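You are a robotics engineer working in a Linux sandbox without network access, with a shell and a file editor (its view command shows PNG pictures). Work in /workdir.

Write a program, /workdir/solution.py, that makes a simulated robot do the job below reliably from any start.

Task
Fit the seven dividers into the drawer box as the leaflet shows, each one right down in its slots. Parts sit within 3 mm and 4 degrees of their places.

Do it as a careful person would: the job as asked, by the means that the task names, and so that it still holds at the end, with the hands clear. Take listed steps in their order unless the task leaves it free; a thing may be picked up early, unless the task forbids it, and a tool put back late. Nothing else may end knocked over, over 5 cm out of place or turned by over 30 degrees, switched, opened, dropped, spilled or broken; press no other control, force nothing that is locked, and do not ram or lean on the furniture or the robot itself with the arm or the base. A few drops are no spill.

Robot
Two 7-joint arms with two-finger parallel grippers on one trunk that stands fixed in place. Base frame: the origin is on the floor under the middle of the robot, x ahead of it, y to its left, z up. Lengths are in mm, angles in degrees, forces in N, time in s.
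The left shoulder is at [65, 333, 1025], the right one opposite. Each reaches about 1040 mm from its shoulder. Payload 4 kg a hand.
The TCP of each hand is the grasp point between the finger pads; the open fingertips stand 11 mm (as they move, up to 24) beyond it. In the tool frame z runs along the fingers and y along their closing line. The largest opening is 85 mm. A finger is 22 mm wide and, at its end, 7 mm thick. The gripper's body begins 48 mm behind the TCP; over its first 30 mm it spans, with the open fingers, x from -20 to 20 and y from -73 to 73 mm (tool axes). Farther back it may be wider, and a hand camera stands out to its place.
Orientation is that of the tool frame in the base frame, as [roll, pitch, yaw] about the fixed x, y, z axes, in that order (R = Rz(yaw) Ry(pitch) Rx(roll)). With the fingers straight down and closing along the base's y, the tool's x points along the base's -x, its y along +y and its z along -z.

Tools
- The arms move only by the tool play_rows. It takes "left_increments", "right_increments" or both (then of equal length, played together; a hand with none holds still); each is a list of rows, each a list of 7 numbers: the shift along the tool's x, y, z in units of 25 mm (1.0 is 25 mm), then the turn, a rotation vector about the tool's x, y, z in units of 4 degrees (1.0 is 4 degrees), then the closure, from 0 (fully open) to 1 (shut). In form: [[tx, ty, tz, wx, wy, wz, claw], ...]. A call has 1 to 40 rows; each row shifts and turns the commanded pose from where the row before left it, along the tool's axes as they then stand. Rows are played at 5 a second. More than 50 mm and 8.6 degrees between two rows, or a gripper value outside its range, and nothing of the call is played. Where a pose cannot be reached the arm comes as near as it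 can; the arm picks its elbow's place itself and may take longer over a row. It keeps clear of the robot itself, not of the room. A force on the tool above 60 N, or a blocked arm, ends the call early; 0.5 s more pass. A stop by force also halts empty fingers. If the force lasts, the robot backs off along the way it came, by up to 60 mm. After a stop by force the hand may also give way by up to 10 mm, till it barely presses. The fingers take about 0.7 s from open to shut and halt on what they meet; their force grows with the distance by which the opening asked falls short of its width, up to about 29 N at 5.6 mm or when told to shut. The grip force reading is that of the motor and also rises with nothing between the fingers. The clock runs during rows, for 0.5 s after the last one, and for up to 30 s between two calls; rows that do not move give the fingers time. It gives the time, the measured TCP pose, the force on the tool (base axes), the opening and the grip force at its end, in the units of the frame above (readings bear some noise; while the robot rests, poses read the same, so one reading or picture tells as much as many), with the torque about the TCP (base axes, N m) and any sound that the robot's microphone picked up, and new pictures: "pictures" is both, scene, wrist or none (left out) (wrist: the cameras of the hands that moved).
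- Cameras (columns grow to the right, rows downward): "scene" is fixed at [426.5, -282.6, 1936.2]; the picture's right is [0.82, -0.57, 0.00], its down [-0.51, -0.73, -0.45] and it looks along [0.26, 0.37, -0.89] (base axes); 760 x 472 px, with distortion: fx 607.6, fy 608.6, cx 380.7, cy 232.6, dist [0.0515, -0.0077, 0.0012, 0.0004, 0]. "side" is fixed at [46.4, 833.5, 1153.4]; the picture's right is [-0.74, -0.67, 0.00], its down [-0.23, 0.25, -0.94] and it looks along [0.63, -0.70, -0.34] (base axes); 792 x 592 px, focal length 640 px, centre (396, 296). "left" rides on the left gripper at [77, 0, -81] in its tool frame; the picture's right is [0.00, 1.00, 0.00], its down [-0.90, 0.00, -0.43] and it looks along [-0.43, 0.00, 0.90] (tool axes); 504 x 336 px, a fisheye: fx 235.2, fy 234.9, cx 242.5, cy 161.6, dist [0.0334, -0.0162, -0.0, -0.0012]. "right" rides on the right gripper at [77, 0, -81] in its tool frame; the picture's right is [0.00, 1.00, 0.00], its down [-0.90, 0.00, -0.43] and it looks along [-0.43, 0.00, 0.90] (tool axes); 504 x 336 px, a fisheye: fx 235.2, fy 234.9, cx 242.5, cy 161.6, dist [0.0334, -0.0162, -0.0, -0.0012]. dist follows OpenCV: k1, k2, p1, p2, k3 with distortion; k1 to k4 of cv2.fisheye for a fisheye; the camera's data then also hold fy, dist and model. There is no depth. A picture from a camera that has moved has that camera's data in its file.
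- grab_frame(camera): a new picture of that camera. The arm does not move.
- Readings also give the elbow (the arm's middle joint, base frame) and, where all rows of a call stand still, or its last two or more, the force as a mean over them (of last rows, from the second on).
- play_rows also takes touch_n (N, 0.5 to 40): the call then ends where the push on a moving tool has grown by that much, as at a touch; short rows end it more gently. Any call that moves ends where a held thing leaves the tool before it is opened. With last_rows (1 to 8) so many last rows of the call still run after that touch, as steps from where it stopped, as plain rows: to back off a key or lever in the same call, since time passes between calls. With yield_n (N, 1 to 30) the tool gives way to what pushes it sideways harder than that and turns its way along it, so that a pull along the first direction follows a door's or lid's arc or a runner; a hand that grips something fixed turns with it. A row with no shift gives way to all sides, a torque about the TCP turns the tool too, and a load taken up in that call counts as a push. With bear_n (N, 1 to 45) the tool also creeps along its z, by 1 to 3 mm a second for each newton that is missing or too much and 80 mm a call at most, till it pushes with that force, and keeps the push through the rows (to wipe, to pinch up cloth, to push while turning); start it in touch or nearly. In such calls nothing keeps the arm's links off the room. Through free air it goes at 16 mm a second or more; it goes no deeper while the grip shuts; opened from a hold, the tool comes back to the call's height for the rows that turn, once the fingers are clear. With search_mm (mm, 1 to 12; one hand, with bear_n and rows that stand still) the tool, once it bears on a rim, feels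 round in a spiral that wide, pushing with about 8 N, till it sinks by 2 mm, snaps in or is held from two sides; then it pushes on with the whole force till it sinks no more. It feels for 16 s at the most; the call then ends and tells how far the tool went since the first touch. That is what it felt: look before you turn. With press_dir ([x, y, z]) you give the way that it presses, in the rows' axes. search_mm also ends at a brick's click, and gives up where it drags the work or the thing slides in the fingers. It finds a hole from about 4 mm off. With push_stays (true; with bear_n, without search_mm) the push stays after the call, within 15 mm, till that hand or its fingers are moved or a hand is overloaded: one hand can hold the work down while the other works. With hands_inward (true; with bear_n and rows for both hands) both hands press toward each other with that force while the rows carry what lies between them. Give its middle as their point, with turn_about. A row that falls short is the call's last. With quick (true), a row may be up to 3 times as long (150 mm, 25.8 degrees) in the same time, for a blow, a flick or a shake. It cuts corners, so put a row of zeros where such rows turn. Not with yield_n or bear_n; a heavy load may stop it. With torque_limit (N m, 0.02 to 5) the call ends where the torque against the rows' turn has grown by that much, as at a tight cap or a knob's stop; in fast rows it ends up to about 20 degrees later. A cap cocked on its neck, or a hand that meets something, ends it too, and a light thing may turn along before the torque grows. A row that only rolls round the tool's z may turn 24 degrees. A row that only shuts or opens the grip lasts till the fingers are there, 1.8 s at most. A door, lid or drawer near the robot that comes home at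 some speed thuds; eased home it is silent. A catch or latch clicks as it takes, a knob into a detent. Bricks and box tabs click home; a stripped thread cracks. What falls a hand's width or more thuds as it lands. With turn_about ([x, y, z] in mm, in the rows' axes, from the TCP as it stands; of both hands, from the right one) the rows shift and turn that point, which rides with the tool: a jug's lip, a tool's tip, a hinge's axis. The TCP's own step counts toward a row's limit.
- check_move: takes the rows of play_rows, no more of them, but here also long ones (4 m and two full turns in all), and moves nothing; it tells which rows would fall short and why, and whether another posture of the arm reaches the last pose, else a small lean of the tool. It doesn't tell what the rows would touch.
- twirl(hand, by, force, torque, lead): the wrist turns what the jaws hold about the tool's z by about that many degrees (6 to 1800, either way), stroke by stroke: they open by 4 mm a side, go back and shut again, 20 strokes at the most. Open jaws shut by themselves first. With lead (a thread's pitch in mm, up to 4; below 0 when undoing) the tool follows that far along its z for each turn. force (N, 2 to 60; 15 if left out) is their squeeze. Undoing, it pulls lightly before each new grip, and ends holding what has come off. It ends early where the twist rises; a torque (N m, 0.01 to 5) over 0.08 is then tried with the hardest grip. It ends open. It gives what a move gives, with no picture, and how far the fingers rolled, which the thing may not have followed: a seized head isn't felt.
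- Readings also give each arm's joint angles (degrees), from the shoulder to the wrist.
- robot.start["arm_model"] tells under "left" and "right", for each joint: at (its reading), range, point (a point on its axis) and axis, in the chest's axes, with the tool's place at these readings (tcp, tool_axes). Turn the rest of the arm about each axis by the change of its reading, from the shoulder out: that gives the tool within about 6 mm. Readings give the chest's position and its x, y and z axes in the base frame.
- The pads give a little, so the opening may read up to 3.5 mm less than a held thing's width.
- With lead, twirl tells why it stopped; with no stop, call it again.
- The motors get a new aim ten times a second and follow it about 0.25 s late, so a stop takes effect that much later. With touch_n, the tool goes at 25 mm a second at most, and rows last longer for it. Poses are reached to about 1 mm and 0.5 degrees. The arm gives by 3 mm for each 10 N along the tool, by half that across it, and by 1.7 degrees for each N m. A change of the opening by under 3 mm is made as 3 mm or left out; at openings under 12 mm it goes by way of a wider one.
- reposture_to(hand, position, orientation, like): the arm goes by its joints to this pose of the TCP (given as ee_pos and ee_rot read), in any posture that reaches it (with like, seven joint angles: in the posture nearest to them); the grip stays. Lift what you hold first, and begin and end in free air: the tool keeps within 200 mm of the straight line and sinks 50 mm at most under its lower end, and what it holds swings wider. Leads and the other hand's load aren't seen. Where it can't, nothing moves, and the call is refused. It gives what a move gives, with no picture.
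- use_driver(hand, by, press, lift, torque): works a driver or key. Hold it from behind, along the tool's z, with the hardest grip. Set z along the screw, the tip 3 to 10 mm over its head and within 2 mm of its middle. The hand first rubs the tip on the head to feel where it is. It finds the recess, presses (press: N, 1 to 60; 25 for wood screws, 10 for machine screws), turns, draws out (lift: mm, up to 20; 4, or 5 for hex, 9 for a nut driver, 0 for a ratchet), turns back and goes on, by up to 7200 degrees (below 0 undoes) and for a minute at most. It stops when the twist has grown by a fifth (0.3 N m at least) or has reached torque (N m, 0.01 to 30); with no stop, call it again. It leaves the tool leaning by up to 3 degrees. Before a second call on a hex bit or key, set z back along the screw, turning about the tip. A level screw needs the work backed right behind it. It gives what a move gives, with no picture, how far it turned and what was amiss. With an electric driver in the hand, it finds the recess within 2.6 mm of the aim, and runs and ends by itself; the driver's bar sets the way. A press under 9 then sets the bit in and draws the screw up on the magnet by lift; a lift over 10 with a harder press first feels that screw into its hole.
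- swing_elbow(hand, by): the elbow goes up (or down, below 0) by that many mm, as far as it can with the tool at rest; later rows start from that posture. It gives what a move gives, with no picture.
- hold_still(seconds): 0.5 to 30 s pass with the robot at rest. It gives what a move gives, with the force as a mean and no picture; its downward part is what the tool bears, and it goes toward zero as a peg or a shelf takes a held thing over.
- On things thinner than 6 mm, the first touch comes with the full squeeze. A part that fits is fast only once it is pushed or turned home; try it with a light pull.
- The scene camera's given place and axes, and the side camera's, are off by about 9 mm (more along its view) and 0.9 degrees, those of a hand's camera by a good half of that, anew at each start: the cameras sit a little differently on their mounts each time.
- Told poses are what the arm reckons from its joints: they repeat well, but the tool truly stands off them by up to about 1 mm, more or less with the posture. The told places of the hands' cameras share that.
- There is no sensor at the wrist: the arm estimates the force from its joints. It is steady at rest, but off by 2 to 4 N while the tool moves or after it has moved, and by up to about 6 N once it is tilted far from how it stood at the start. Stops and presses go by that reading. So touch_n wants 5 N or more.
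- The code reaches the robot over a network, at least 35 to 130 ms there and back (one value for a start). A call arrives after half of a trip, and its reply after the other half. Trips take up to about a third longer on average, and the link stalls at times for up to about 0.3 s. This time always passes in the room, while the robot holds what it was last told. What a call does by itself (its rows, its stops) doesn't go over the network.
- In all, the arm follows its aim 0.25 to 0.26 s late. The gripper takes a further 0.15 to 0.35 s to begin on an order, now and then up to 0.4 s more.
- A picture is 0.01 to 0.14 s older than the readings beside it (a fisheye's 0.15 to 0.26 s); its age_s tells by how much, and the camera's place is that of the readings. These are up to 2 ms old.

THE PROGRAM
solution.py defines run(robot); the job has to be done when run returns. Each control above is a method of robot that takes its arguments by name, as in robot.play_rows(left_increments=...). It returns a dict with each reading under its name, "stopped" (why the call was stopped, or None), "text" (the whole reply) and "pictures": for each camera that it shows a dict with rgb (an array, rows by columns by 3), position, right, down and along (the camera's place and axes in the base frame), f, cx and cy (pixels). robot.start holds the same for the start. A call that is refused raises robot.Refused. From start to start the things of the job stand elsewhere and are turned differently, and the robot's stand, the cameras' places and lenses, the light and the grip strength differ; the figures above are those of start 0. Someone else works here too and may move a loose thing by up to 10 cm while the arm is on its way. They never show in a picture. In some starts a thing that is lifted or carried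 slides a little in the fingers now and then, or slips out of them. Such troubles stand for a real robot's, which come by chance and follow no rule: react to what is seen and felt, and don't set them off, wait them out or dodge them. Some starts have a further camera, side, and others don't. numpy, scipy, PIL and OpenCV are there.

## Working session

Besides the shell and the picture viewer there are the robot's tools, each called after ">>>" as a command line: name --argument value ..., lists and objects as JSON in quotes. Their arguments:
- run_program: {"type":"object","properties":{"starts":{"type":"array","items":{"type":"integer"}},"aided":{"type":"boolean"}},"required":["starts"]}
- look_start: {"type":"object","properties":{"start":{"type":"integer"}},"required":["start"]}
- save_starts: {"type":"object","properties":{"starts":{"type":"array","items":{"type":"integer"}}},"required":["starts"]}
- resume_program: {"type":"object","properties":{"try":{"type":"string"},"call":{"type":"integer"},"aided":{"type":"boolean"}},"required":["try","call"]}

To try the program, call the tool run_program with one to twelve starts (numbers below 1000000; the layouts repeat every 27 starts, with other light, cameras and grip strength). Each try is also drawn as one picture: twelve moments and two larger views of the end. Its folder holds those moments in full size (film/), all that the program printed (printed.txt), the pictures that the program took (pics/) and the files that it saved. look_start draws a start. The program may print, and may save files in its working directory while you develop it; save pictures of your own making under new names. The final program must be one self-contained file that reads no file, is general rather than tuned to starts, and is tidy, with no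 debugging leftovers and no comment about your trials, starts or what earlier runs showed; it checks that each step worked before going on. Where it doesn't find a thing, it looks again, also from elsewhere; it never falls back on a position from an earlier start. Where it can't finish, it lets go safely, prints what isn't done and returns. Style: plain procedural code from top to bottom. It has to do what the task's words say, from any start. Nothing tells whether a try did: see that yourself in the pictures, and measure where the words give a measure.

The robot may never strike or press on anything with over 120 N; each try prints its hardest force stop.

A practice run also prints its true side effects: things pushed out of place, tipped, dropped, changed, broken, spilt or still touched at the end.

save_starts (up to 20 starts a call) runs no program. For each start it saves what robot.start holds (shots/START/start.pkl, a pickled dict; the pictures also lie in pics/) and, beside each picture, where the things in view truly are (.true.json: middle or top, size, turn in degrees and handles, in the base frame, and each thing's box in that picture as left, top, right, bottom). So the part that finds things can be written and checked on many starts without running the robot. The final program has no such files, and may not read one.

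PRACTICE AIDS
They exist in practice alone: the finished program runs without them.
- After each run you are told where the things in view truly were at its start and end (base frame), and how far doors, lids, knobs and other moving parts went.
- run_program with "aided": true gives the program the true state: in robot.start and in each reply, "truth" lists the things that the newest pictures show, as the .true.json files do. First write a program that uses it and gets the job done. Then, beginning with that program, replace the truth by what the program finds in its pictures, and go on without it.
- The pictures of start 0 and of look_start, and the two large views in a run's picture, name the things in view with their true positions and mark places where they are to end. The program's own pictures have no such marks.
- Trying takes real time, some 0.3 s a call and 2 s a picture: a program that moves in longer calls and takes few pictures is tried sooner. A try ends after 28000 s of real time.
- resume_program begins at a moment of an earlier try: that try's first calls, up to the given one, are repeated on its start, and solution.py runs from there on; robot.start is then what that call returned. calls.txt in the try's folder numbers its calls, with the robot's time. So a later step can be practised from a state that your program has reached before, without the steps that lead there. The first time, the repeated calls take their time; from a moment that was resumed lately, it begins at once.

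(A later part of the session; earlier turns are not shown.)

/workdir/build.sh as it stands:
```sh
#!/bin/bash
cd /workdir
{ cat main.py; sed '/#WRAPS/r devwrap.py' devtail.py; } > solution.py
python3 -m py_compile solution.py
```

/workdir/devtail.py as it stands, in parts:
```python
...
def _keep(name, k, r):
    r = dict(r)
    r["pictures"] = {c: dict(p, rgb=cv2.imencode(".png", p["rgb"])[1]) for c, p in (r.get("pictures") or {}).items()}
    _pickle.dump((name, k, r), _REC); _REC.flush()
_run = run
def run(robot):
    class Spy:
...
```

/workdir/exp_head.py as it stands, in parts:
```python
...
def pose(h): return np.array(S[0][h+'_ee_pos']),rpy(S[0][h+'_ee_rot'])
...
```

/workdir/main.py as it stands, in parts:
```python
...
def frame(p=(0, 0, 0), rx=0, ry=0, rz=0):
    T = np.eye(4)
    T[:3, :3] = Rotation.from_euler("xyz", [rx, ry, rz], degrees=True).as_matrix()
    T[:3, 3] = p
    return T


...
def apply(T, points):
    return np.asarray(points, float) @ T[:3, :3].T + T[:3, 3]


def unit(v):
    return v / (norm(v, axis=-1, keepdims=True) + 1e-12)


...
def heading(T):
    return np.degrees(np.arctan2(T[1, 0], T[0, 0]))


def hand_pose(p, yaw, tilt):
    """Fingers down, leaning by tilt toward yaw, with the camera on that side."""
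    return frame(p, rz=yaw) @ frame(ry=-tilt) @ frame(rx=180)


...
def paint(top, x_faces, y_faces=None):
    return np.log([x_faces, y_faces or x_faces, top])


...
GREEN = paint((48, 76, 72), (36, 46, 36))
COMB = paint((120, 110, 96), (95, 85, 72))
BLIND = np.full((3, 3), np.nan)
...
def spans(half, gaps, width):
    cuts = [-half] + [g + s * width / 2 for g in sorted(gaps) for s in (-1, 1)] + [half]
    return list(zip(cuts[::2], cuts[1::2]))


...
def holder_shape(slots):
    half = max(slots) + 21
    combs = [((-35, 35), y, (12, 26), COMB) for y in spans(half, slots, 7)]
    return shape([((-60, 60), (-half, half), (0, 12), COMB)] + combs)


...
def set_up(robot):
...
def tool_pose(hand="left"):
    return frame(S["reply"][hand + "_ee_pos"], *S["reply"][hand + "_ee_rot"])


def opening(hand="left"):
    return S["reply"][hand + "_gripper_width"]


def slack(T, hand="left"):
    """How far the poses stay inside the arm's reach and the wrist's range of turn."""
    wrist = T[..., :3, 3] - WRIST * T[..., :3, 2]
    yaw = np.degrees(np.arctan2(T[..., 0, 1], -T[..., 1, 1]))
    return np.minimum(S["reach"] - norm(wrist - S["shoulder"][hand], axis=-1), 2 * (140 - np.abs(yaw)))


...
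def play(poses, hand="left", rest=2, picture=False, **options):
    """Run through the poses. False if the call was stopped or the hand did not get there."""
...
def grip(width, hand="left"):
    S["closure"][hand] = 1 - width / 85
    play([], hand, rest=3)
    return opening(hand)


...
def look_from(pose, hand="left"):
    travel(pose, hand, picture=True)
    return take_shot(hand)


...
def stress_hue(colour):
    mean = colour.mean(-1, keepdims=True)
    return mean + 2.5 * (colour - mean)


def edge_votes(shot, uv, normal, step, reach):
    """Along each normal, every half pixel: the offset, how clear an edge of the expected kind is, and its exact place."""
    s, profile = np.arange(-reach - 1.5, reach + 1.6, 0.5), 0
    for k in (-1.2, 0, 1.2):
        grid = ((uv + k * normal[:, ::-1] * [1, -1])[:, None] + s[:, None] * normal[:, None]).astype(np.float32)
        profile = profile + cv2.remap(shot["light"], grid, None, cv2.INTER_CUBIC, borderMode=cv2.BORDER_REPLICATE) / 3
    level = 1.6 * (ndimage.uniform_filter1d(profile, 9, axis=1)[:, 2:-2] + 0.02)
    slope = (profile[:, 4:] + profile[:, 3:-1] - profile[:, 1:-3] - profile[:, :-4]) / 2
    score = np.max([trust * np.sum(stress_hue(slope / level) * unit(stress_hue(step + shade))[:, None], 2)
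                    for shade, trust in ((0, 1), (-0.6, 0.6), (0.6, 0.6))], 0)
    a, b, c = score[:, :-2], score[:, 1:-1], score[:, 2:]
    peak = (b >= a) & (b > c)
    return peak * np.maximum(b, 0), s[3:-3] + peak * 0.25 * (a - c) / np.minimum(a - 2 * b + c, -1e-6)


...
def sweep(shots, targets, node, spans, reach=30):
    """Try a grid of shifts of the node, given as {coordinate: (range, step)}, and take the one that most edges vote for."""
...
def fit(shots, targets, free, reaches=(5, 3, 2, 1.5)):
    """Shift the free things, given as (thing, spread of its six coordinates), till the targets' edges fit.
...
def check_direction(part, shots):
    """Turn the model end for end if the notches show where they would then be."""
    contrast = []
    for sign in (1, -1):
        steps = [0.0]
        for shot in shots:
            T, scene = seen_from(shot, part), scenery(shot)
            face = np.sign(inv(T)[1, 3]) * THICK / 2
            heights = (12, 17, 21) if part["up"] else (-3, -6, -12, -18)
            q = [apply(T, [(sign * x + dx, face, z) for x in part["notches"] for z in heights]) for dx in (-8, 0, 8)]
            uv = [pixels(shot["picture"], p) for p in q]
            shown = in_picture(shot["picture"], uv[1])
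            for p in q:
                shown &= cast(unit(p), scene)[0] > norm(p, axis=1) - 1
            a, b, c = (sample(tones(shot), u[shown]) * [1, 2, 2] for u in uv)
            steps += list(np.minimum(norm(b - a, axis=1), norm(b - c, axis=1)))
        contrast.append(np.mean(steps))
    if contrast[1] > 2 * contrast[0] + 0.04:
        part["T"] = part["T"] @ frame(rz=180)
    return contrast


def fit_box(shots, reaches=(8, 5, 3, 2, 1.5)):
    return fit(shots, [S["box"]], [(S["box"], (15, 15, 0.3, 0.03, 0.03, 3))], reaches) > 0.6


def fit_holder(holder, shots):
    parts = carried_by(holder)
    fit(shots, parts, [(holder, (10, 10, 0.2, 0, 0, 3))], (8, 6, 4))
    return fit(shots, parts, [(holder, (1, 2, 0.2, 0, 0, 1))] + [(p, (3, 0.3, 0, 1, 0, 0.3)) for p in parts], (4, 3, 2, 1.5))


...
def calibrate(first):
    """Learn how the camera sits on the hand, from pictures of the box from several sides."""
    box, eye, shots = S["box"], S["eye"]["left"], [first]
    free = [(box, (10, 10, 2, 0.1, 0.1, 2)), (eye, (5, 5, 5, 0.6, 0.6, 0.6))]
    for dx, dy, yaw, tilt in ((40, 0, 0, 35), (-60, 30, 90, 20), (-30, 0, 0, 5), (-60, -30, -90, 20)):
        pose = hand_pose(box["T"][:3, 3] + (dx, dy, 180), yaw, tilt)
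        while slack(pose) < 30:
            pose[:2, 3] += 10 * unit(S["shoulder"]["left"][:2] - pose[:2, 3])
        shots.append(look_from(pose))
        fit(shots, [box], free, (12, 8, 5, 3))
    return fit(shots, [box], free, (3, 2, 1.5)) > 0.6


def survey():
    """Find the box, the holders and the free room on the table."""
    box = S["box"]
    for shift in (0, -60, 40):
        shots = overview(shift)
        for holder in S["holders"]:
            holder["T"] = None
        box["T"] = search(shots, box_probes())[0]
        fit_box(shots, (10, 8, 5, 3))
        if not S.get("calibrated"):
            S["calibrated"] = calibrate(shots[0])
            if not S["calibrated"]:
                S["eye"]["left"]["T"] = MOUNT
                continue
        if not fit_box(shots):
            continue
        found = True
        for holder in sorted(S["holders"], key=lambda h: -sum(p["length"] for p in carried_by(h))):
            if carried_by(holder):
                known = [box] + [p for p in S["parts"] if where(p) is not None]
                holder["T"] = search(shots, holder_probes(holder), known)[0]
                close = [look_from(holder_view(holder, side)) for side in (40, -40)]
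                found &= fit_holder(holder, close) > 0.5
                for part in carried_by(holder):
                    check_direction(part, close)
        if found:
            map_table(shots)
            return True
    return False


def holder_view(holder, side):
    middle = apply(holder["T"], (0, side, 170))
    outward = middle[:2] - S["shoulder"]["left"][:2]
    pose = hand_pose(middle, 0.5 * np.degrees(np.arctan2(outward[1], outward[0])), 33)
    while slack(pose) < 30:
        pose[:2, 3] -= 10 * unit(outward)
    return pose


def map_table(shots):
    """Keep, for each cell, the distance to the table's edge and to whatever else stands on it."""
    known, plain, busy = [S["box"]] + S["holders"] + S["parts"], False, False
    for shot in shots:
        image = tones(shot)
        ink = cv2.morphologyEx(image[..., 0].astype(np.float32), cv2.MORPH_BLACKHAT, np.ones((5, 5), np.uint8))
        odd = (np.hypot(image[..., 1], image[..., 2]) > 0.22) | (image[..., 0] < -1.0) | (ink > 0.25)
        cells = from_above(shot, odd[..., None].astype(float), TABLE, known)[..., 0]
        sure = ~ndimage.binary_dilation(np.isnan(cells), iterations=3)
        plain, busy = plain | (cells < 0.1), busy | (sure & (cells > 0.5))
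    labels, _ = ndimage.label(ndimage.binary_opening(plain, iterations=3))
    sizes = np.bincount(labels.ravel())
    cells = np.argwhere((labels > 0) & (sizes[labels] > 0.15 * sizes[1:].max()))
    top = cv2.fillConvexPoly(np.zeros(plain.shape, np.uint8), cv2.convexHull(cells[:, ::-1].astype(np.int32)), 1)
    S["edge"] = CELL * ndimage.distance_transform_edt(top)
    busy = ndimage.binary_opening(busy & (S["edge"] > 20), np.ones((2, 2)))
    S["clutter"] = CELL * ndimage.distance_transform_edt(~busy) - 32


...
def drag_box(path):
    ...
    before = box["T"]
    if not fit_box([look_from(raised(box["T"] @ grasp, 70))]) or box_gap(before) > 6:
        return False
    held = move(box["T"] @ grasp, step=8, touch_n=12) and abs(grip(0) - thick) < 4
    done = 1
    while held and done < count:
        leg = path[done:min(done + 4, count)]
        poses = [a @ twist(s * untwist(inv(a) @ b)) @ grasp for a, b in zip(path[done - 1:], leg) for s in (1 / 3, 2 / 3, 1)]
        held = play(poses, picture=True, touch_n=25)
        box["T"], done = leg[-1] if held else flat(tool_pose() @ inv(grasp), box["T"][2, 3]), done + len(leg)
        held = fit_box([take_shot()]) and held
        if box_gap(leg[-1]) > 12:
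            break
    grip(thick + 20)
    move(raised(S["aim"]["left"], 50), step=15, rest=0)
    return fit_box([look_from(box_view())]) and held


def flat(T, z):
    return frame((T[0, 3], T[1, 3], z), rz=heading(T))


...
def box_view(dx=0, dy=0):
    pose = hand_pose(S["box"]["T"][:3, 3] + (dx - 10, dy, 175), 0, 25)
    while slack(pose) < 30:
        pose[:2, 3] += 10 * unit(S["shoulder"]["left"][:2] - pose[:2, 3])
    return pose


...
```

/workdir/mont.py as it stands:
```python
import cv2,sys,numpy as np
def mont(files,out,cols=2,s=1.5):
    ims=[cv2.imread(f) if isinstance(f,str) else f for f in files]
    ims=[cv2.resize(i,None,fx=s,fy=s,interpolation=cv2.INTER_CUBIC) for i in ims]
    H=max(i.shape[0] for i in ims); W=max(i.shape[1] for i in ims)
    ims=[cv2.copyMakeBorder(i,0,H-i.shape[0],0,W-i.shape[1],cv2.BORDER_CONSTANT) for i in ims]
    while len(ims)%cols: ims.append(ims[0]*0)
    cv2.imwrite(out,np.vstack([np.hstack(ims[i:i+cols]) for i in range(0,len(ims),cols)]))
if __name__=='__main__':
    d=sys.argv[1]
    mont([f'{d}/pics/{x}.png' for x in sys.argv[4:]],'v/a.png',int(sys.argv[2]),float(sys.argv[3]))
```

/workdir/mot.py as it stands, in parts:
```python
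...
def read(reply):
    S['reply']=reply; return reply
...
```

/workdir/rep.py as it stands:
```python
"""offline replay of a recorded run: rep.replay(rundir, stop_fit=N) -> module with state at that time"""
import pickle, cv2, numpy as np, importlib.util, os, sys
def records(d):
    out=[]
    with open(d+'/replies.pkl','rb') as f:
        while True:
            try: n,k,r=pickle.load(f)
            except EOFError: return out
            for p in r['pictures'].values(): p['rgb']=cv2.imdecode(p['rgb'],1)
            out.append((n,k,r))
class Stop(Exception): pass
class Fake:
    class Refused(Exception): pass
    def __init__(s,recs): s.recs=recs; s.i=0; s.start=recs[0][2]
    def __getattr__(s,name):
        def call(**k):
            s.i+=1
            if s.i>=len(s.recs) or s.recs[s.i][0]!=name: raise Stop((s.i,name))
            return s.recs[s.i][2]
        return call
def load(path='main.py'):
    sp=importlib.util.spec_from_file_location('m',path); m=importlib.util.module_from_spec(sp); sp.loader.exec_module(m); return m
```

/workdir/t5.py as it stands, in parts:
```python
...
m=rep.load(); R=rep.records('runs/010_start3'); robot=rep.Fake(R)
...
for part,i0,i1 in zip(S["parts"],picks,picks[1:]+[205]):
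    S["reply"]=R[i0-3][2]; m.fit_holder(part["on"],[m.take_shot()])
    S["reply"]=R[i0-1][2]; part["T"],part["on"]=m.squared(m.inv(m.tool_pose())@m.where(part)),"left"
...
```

```bash
cd /workdir; python3 - <<'EOF'
from mont import mont
mont(['runs/011_start6/fit006.jpg','runs/011_start6/fit012.jpg','runs/011_start6/fit013.jpg','runs/011_start10/fit055.jpg'],'v/a.png',2,0.8)
EOF
```

```text
(no output)
```

View /workdir/v/a.png

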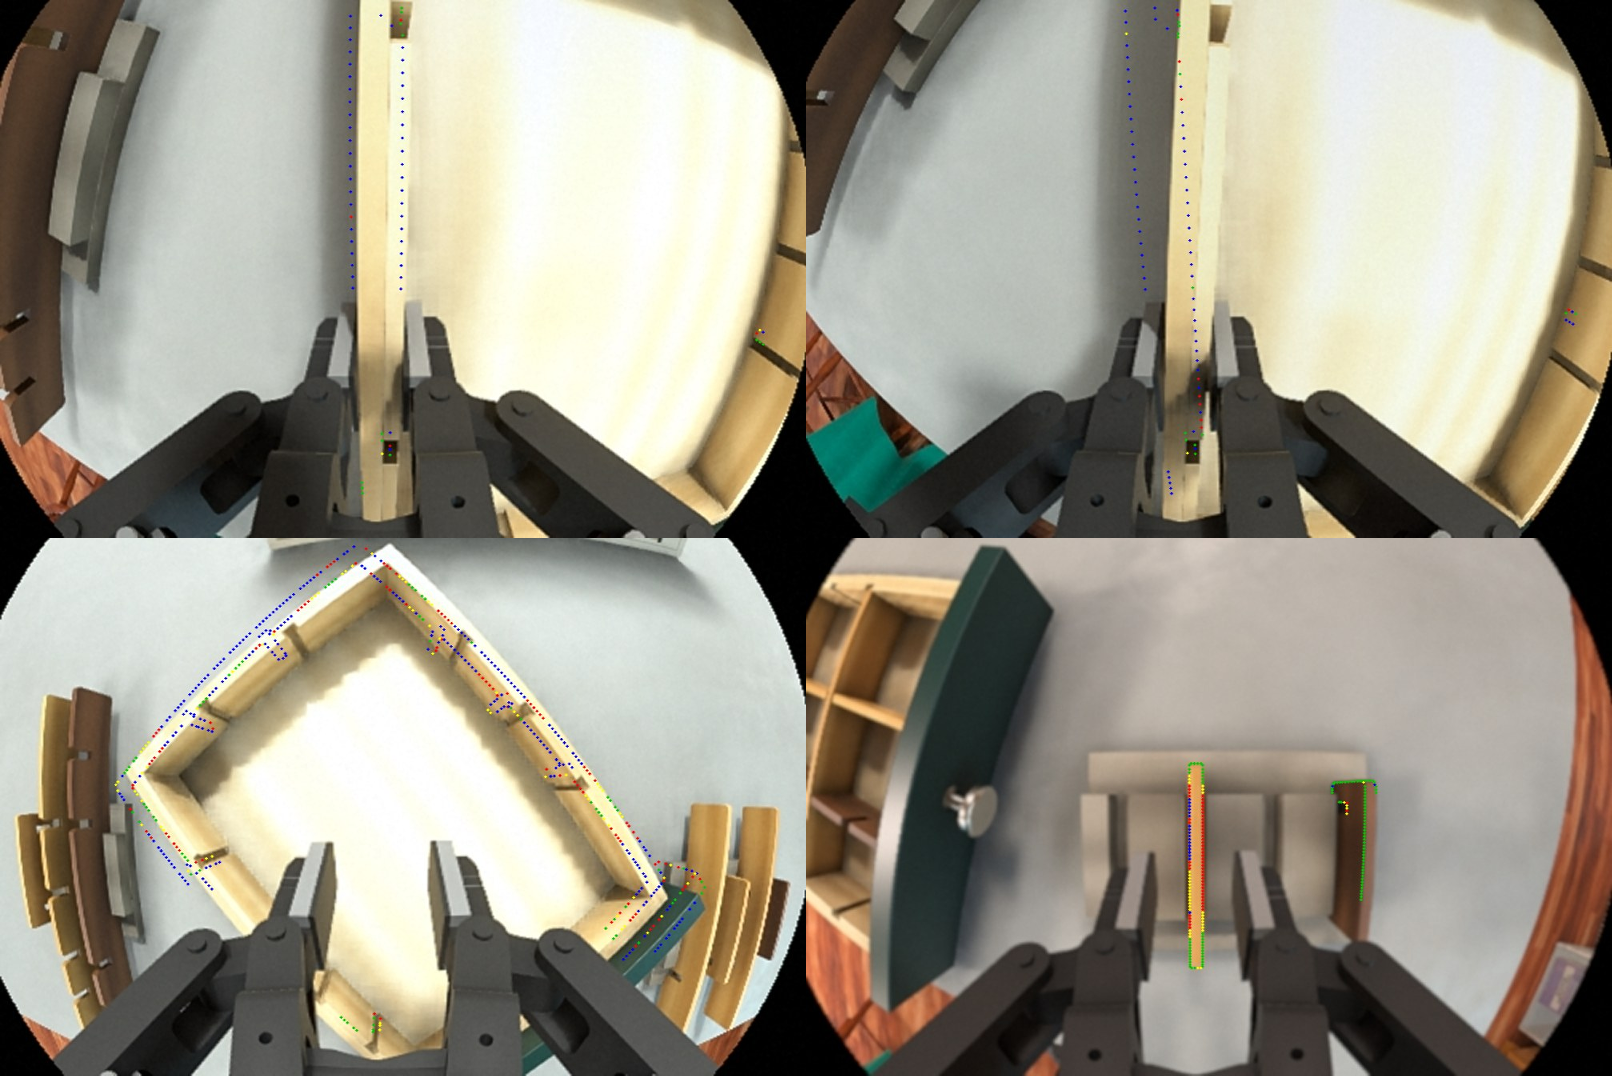

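```bash
cd /workdir; python3 - <<'EOF'
from mont import mont
import cv2, rep
R=rep.records('runs/011_start10')
im=R[155][2]['pictures']['left']['rgb'][...,::-1]
a=cv2.resize(im[120:280,160:330],None,fx=4,fy=4,interpolation=cv2.INTER_CUBIC)
b=cv2.resize(cv2.imread('runs/011_start10/fit055.jpg')[240:560,320:660],None,fx=2,fy=2)
mont([a,b],'v/a.png',2,1)
print(im[180,232:256,::-1].T)
EOF
```

```text
[[143 141 141 137 121  94 104 165 216 230 226 223 222 220 208 173 122  88
   94 106 110 111 112 115]
 [125 124 123 120 103  72  71 120 160 169 163 159 158 158 151 125  88  67
   81  95  99 100 101 104]
 [106 106 106 103  86  49  36  68  95  96  89  86  86  88  87  73  50  43
   65  82  88  89  89  91]]
```

View /workdir/v/a.png

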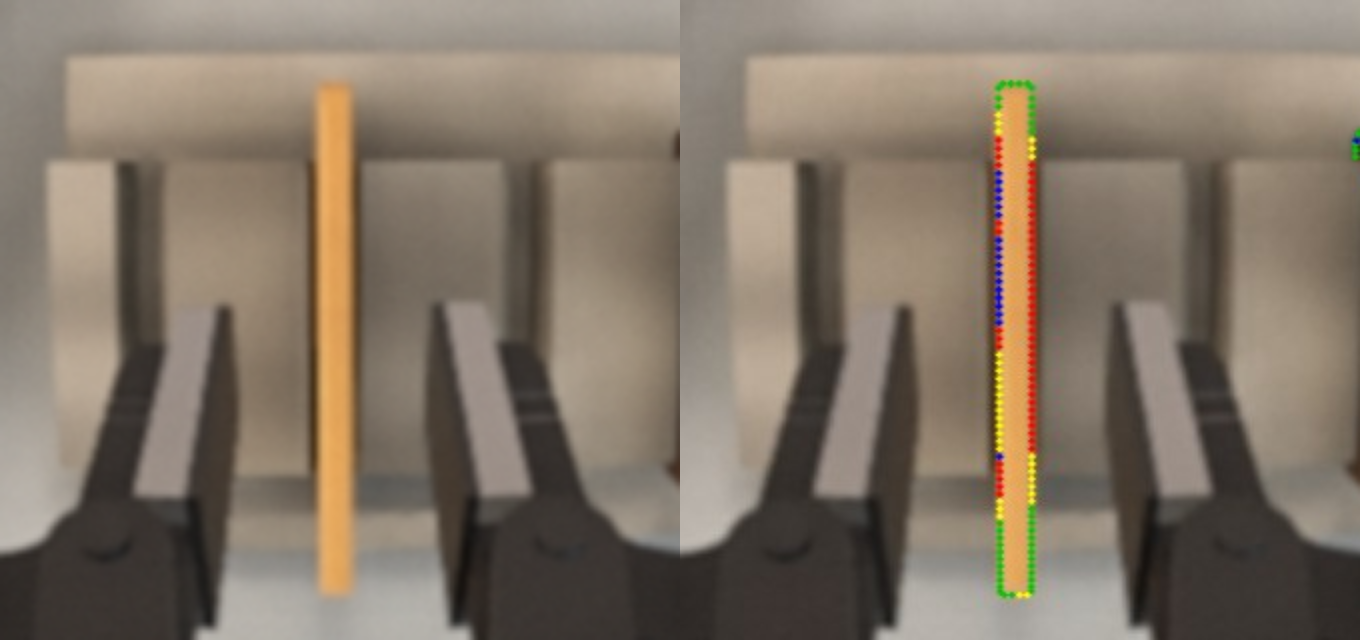

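```bash
cd /workdir; python3 - <<'EOF'
import rep
for st,idx in ((6,(21,22,37,38,53,54)),(25,(21,22,37,38,46,47)),(0,(21,22,23,24)),(10,(165,166,167,168,169,170))):
    R=rep.records('runs/011_start%d'%st)
    for i in idx:
        r=R[i][2]
        if 'left_gripper_width' in r: print(st,i,r['left_gripper_width'],r['left_contact_force'],r['left_wrist_torque'],r['left_ee_rot'])
EOF
grep -h "plan_box" runs/011_start{25,20,17,10}/log.txt | head -30 | cut -c1-120
```

```text
6 21 12.0 [0.5, 0.8, -0.1] [-0.07, 0.18, -0.02] [179.9, -10.1, 6.2]
6 22 12.3 [-1.8, 0.8, -1.0] [0.09, 0.59, -0.85] [-179.8, -9.9, 24.7]
6 37 12.0 [0.3, 0.3, 0.0] [-0.03, 0.09, -0.07] [-179.9, -9.9, 24.2]
6 38 13.1 [-2.3, 2.1, -0.2] [-0.17, -0.14, -0.92] [179.9, -10.0, 42.7]
6 53 12.0 [-2.5, -0.3, -1.2] [0.42, -0.43, 0.15] [-179.9, -10.1, 39.3]
6 54 12.7 [-0.4, 0.6, -0.1] [0.12, 0.12, -0.79] [179.8, -10.1, 52.6]
25 21 11.9 [0.1, -0.1, 1.6] [-0.02, 0.07, -0.1] [-179.8, -30.1, -89.9]
25 22 14.0 [-0.8, -0.8, -0.9] [-0.39, 0.19, -0.74] [179.4, -30.5, -70.8]
25 37 11.9 [-2.8, -1.8, 3.6] [0.29, -0.01, 0.09] [-179.9, -19.8, -73.7]
25 38 12.2 [-1.3, 0.8, 2.0] [0.13, 0.05, -0.73] [180.0, -19.8, -54.7]
25 46 11.9 [0.5, 0.0, 1.6] [0.02, -0.06, -0.01] [-180.0, -10.1, -55.6]
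25 47 14.4 [-0.1, 1.4, 0.7] [-0.08, 0.2, -0.69] [179.7, -10.0, -36.5]
0 21 12.1 [0.1, -0.6, 0.3] [0.29, -0.34, 0.04] [179.9, -10.4, 33.4]
0 22 12.1 [-1.0, -1.0, -0.7] [0.32, 0.22, -0.18] [-179.5, -10.0, 44.5]
0 23 12.1 [-2.1, -1.2, 0.5] [-0.12, 0.18, -0.39] [180.0, -10.0, 62.6]
0 24 12.1 [-2.9, -1.9, -1.3] [0.19, 0.1, -0.56] [-179.9, -10.0, 67.6]
10 165 11.9 [-1.8, 1.3, 1.2] [0.0, 0.13, -0.12] [179.9, -30.0, -91.3]
10 166 11.9 [3.7, 0.8, -0.4] [-0.05, -0.07, -0.03] [-179.8, -29.8, -86.5]
10 167 12.2 [-2.4, -1.2, 0.2] [-0.09, -0.03, -0.77] [-179.8, -30.0, -67.7]
10 168 12.2 [-0.9, -0.1, -0.3] [0.17, -0.01, -0.57] [-179.9, -30.2, -47.4]
10 169 11.9 [-3.5, 1.6, -0.6] [-0.09, 0.07, -0.52] [-179.7, -29.9, -27.0]
10 170 11.9 [-1.5, -0.4, 0.5] [0.0, 0.12, -0.36] [-179.8, -29.9, -21.8]
17|84| plan_box  (33, array([678.7, 213.8,  90.2]), array([ 668.7,  283.8, -109.8]))
33|144| plan_box  (30, array([654.3, 233.6, 106.6]), array([ 664.3,  283.6, -108.4]))
42|172| plan_box  (26, array([633.1, 255.9, 124.4]), array([ 663.1,  275.9, -110.6]))
58|230| plan_box  (23, array([622.7, 262.7, 137.8]), array([ 662.7,  282.7, -112.2]))
17|83| plan_box  (19, array([800.1, 218.7, 160.7]), array([ 670.1,  238.7, -109.3]))
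26|110| plan_box  (15, array([762.8, 217.6, 176.6]), array([ 662.8,  247.6, -113.4]))
42|164| plan_box  (31, array([ 737.8,  212.6, -171.4]), array([667.8, 282.6, -21.4]))
57|226| plan_box  (28, array([ 720. ,  201.9, -155.6]), array([670. , 291.9, -20.6]))
17|83| plan_box  (7, array([707.8, 218.5,  -0.4]), array([677.8, 278.5, -25.4]))
33|143| plan_box  (4, array([701. , 255. , -12.2]), array([681. , 285. , -27.2]))
49|202| plan_box  (3, array([695.8, 278.7, -19.3]), array([675.8, 288.7, -24.3]))
17|83| plan_box  (1, array([685.1, 282.1, -91.4]), array([685.1, 282.1, -91.4]))
45|149| plan_box  (1, array([685.4, 282.4, -91.3]), array([685.4, 282.4, -91.3]))
72|212| plan_box  (1, array([685.2, 282.2, -91.3]), array([685.2, 282.2, -91.3]))
99|273| plan_box  (1, array([685. , 282. , -91.3]), array([685. , 282. , -91.3]))
126|331| plan_box  (1, array([684.7, 282. , -91.4]), array([684.7, 282. , -91.4]))
153|387| plan_box  (1, array([684.5, 282.2, -91.3]), array([684.5, 282.2, -91.3]))
161|416| plan_box  (18, array([685.2, 281.8, -91.4]), array([665.2, 281.8, -21.4]))
174|453| plan_box  (1, array([665.5, 281.6, -22.4]), array([665.5, 281.6, -22.4]))
182|482| plan_box  (1, array([665.6, 282.3, -22.3]), array([665.6, 282.3, -22.3]))
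```

```bash
cd /workdir; awk -F'|' '$1>=156 && $1<=161' runs/011_start10/log.txt | grep -v truth | cut -c1-110; grep -h "check_dir\|search" runs/011_start20/log.txt | head -22 | cut -c1-110; grep -h check_dir runs/011_start*/log.txt | sed 's/.*check_direction //' | grep -v bridge | awk '{gsub(/[\[\],]/,""); if ($NF > 0.45*$(NF-1)) print}'
```

```text
159|409| search  (array([692., 280., -93.]), 0.6)
159|409|   fit#56 box 0.91 | [ 0.1 -0.   0.2  0.   0.  -0. ]
159|409| search  (array([696., -60.,  18.]), 0.7)
161|416|   fit#57 light short 1.00 dark short  0.95 | [-0.  -0.1 -0.   0.   0.   0.1] [0.1 0.1 0.  0.5 0.  0.1
161|416| check_direction light short divider [0.0, 0.09]
161|416| check_direction dark short divider [0.21, 0.04]
161|416| map_table  True
161|416| survey  True
161|416| plan_box  (18, array([685.2, 281.8, -91.4]), array([665.2, 281.8, -21.4]))
9|38| search  (array([800., 228., 159.]), 0.63)
13|62| search  (array([744., 536.,  -9.]), 0.7)
15|74| check_direction light long divider [0.41, 0.04]
15|74| check_direction dark long divider [0.19, 0.05]
15|74| check_direction bridge divider [0.26, 0.26]
15|74| search  (array([748., -96.,   0.]), 0.67)
17|83| check_direction first cross divider [0.38, 0.08]
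17|83| check_direction second cross divider [0.33, 0.12]
17|83| check_direction light short divider [0.16, 0.11]
17|83| check_direction dark short divider [0.2, 0.06]
38|143| search  (array([ 736.,  212., -171.]), 0.66)
38|143| search  (array([744., 536.,  -9.]), 0.68)
40|154| check_direction light long divider [0.23, 0.04]
40|154| check_direction dark long divider [0.4, 0.05]
40|154| check_direction bridge divider [0.28, 0.28]
40|154| search  (array([748., -96.,   0.]), 0.66)
42|164| check_direction first cross divider [0.28, 0.09]
42|164| check_direction second cross divider [0.32, 0.13]
42|164| check_direction light short divider [0.0, 0.13]
42|164| check_direction dark short divider [0.26, 0.11]
53|204| search  (array([ 720.,  200., -156.]), 0.6)
53|204| search  (array([744., 536.,  -9.]), 0.68)
light short divider 0.27 0.15
light short divider 0.0 0.09
light short divider 0.24 0.12
second cross divider 0.13 0.08
light short divider 0.14 0.13
light short divider 0.16 0.18
second cross divider 0.12 0.07
light short divider 0.08 0.15
light short divider 0.16 0.11
light short divider 0.0 0.13
light short divider 0.17 0.29
light short divider 0.13 0.21
dark short divider 0.21 0.1
light short divider 0.2 0.11
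light short divider 0.05 0.14
second cross divider 0.12 0.06
light short divider 0.12 0.12
light short divider 0.25 0.15
light short divider 0.15 0.24
light short divider 0.16 0.14
light short divider 0.23 0.21
```

```bash
cd /workdir; df -h . | tail -1; nproc; python3 - <<'EOF'
s=open('main.py').read()
s=s.replace('''    combs = [((-35, 35), y, (12, 26), COMB) for y in spans(half, slots, 7)]
''','''    combs = [((-35, 35), y, (12, 26), COMB) for y in spans(half, slots, 11)]
    combs += [((-35, 35), (y - 5.5, y + 5.5), (12, 20), COMB - 0.8) for y in slots]
''')
s=s.replace('''COMB = paint((120, 110, 96), (95, 85, 72))''','''COMB = paint((135, 122, 105), (105, 95, 80))''')
s=s.replace('''    score = np.max([trust * np.sum(stress_hue(slope / level) * unit(stress_hue(step + shade))[:, None], 2)
                    for shade, trust in ((0, 1), (-0.6, 0.6), (0.6, 0.6))], 0)
''','''    change = stress_hue(slope / level)
    score = np.maximum(np.sum(change * unit(stress_hue(step))[:, None], 2), 0.5 * norm(change, axis=2))
''')
s=s.replace('''def fit_box(shots, reaches=(8, 5, 3, 2, 1.5)):
    return fit(shots, [S["box"]], [(S["box"], (15, 15, 0.3, 0.03, 0.03, 3))], reaches) > 0.6
''','''def fit_box(shots):
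    box = S["box"]
    sweep(shots, [box], box, {0: (15, 1), 1: (15, 1), 5: (5, 0.4)})
    return fit(shots, [box], [(box, (5, 5, 0.3, 0.03, 0.03, 2))], (3, 2, 1.5)) > 0.6
''')
s=s.replace('''        fit_box(shots, (10, 8, 5, 3))
        if not S.get("calibrated"):
''','''        if not S.get("calibrated"):
            fit(shots, [box], [(box, (15, 15, 0.3, 0.03, 0.03, 3))], (10, 8, 5, 3))
''')
s=s.replace('''    fit(shots, parts, [(holder, (10, 10, 0.2, 0, 0, 3))], (8, 6, 4))
    return fit(shots, parts, [(holder, (1, 2, 0.2, 0, 0, 1))] + [(p, (3, 0.3, 0, 1, 0, 0.3)) for p in parts], (4, 3, 2, 1.5))''',
'''    sweep(shots, parts, holder, {0: (15, 1), 1: (12, 0.75), 5: (5, 0.4)})
    return fit(shots, parts, [(holder, (1, 2, 0.2, 0, 0, 1))] + [(p, (3, 0.3, 0, 1, 0, 0.3)) for p in parts], (3, 2, 1.5))''')
s=s.replace('''close = [look_from(holder_view(holder, side)) for side in (40, -40)]''','''close = [look_from(pose) for pose in holder_views(holder)]''')
s=s.replace('''check_direction(part, close)''','''check_direction(part, close[1:])''')
old=s[s.index('def holder_view('):s.index('def map_table')]
s=s.replace(old,'''def within_reach(pose):
    while slack(pose) < 30 and norm(S["shoulder"]["left"][:2] - pose[:2, 3]) > 300:
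        pose[:2, 3] += 10 * unit(S["shoulder"]["left"][:2] - pose[:2, 3])
    return pose


def holder_views(holder):
    """One view along the dividers and one of their faces."""
    along = (heading(holder["T"]) + 90) % 180 - 90
    across = along + np.copysign(90, holder["T"][1, 3] - S["shoulder"]["left"][1])
    place = holder["T"][:3, 3]
    return [within_reach(hand_pose(place + (0, 0, 170), along, 33)),
            within_reach(hand_pose(apply(frame(place, rz=across), (-125, 0, 135)), np.clip(across, -80, 80), 40))]


''')
s=s.replace('''        pose = hand_pose(box["T"][:3, 3] + (dx, dy, 180), yaw, tilt)
        while slack(pose) < 30:
            pose[:2, 3] += 10 * unit(S["shoulder"]["left"][:2] - pose[:2, 3])
        shots.append(look_from(pose))
''','''        shots.append(look_from(within_reach(hand_pose(box["T"][:3, 3] + (dx, dy, 180), yaw, tilt))))
''')
s=s.replace('''    pose = hand_pose(S["box"]["T"][:3, 3] + (dx - 10, dy, 175), 0, 25)
    while slack(pose) < 30:
        pose[:2, 3] += 10 * unit(S["shoulder"]["left"][:2] - pose[:2, 3])
    return pose
''','''    return within_reach(hand_pose(S["box"]["T"][:3, 3] + (dx - 10, dy, 175), 0, 25))
''')
s=s.replace("if contrast[1] > 2 * contrast[0] + 0.04:","if contrast[1] > 3 * contrast[0] + 0.1 > 0.1:")
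old=s[s.index('        held = play(poses, picture=True, touch_n=25)'):s.index('    grip(thick + 20)')]
s=s.replace(old,'''        held = play(poses, touch_n=25) and abs(opening() - thick) < 4
        box["T"], done = flat(tool_pose() @ inv(grasp), box["T"][2, 3]), done + len(leg)
''')
open('main.py','w').write(s)

d=open('devtail.py').read()
d=d.replace('''_run = run
''','''import sys as _sys
_SH = open("shots.pkl", "wb"); _take = take_shot
def take_shot(camera="left"):
    shot = _take(camera); f = _sys._getframe(1); stack = []; part = None
    while f and len(stack) < 8:
        if f.f_code.co_name != "g": stack.append(f.f_code.co_name)
        if part is None and isinstance(f.f_locals.get("part"), dict): part = f.f_locals["part"]["name"]
        f = f.f_back
    things = [S["box"]] + S["holders"] + S["parts"] + [S["eye"]["left"], S["eye"]["right"]]
    idx = lambda on: on if on is None or isinstance(on, str) else [i for i, t in enumerate(things) if t is on][0]
    _pickle.dump(dict(call=_N[0], stack=stack, part=part, camera=camera, state=[(t["T"], idx(t["on"])) for t in things],
                      reply={k: v for k, v in S["reply"].items() if k != "pictures"},
                      picture=dict(shot["picture"], rgb=cv2.imencode(".png", shot["picture"]["rgb"])[1])), _SH); _SH.flush()
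    return shot
_run = run
''')
d=d.replace('''r["pictures"] = {c: dict(p, rgb=cv2.imencode(".png", p["rgb"])[1]) for c, p in (r.get("pictures") or {}).items()}''','''r["pictures"] = {}''')
open('devtail.py','w').write(d)
EOF
cat >> rep.py <<'EOF'
def shots(d):
    out=[]
    with open(d+'/shots.pkl','rb') as f:
        while True:
            try: r=pickle.load(f)
            except EOFError: return out
            r['picture']['rgb']=cv2.imdecode(r['picture']['rgb'],1); out.append(r)
def begin(m,d):
    R=records(d); m.set_up(Fake(R)); return R, shots(d)
def restore(m,rec):
    S=m.S; things=[S["box"]]+S["holders"]+S["parts"]+[S["eye"]["left"],S["eye"]["right"]]
    for t,(T,on) in zip(things,rec['state']): t["T"],t["on"]=T,(things[on] if isinstance(on,int) else on)
    S["reply"]=dict(rec['reply'],pictures={rec['camera']:rec['picture']})
    return ([p for p in S["parts"] if p["name"]==rec['part']]+[None])[0]
def shot(m,rec):
    keep=m.S["reply"]; m.S["reply"]=dict(rec['reply'],pictures={rec['camera']:rec['picture']}); s=m.take_shot(rec['camera']); m.S["reply"]=keep; return s
EOF
sed -i 's/m.take_shot()\])$/m.take_shot()])/' t5.py; python3 t5.py | awk '{print $1,$2,$3,$4}' | tr '\n' ';'; ./build.sh
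```

```text
/dev/vda        252G  2.0G   80G   3% /
2
light long 29 0.91;light long 38 0.93;light long 40 0.95;light long 42 0.94;dark long 61 0.93;dark long 65 0.95;dark long 67 0.96;dark long 69 0.96;first cros 88 0.97;first cros 91 0.97;first cros 93 0.97;first cros 95 0.97;second cro 114 0.97;second cro 117 0.96;second cro 119 0.96;second cro 121 0.97;bridge div 140 0.95;bridge div 143 0.98;bridge div 145 0.94;bridge div 147 0.88;light shor 166 0.88;light shor 169 0.88;light shor 171 0.93;light shor 173 0.96;dark short 192 0.94;dark short 195 0.97;dark short 197 0.93;dark short 199 1.00;
```

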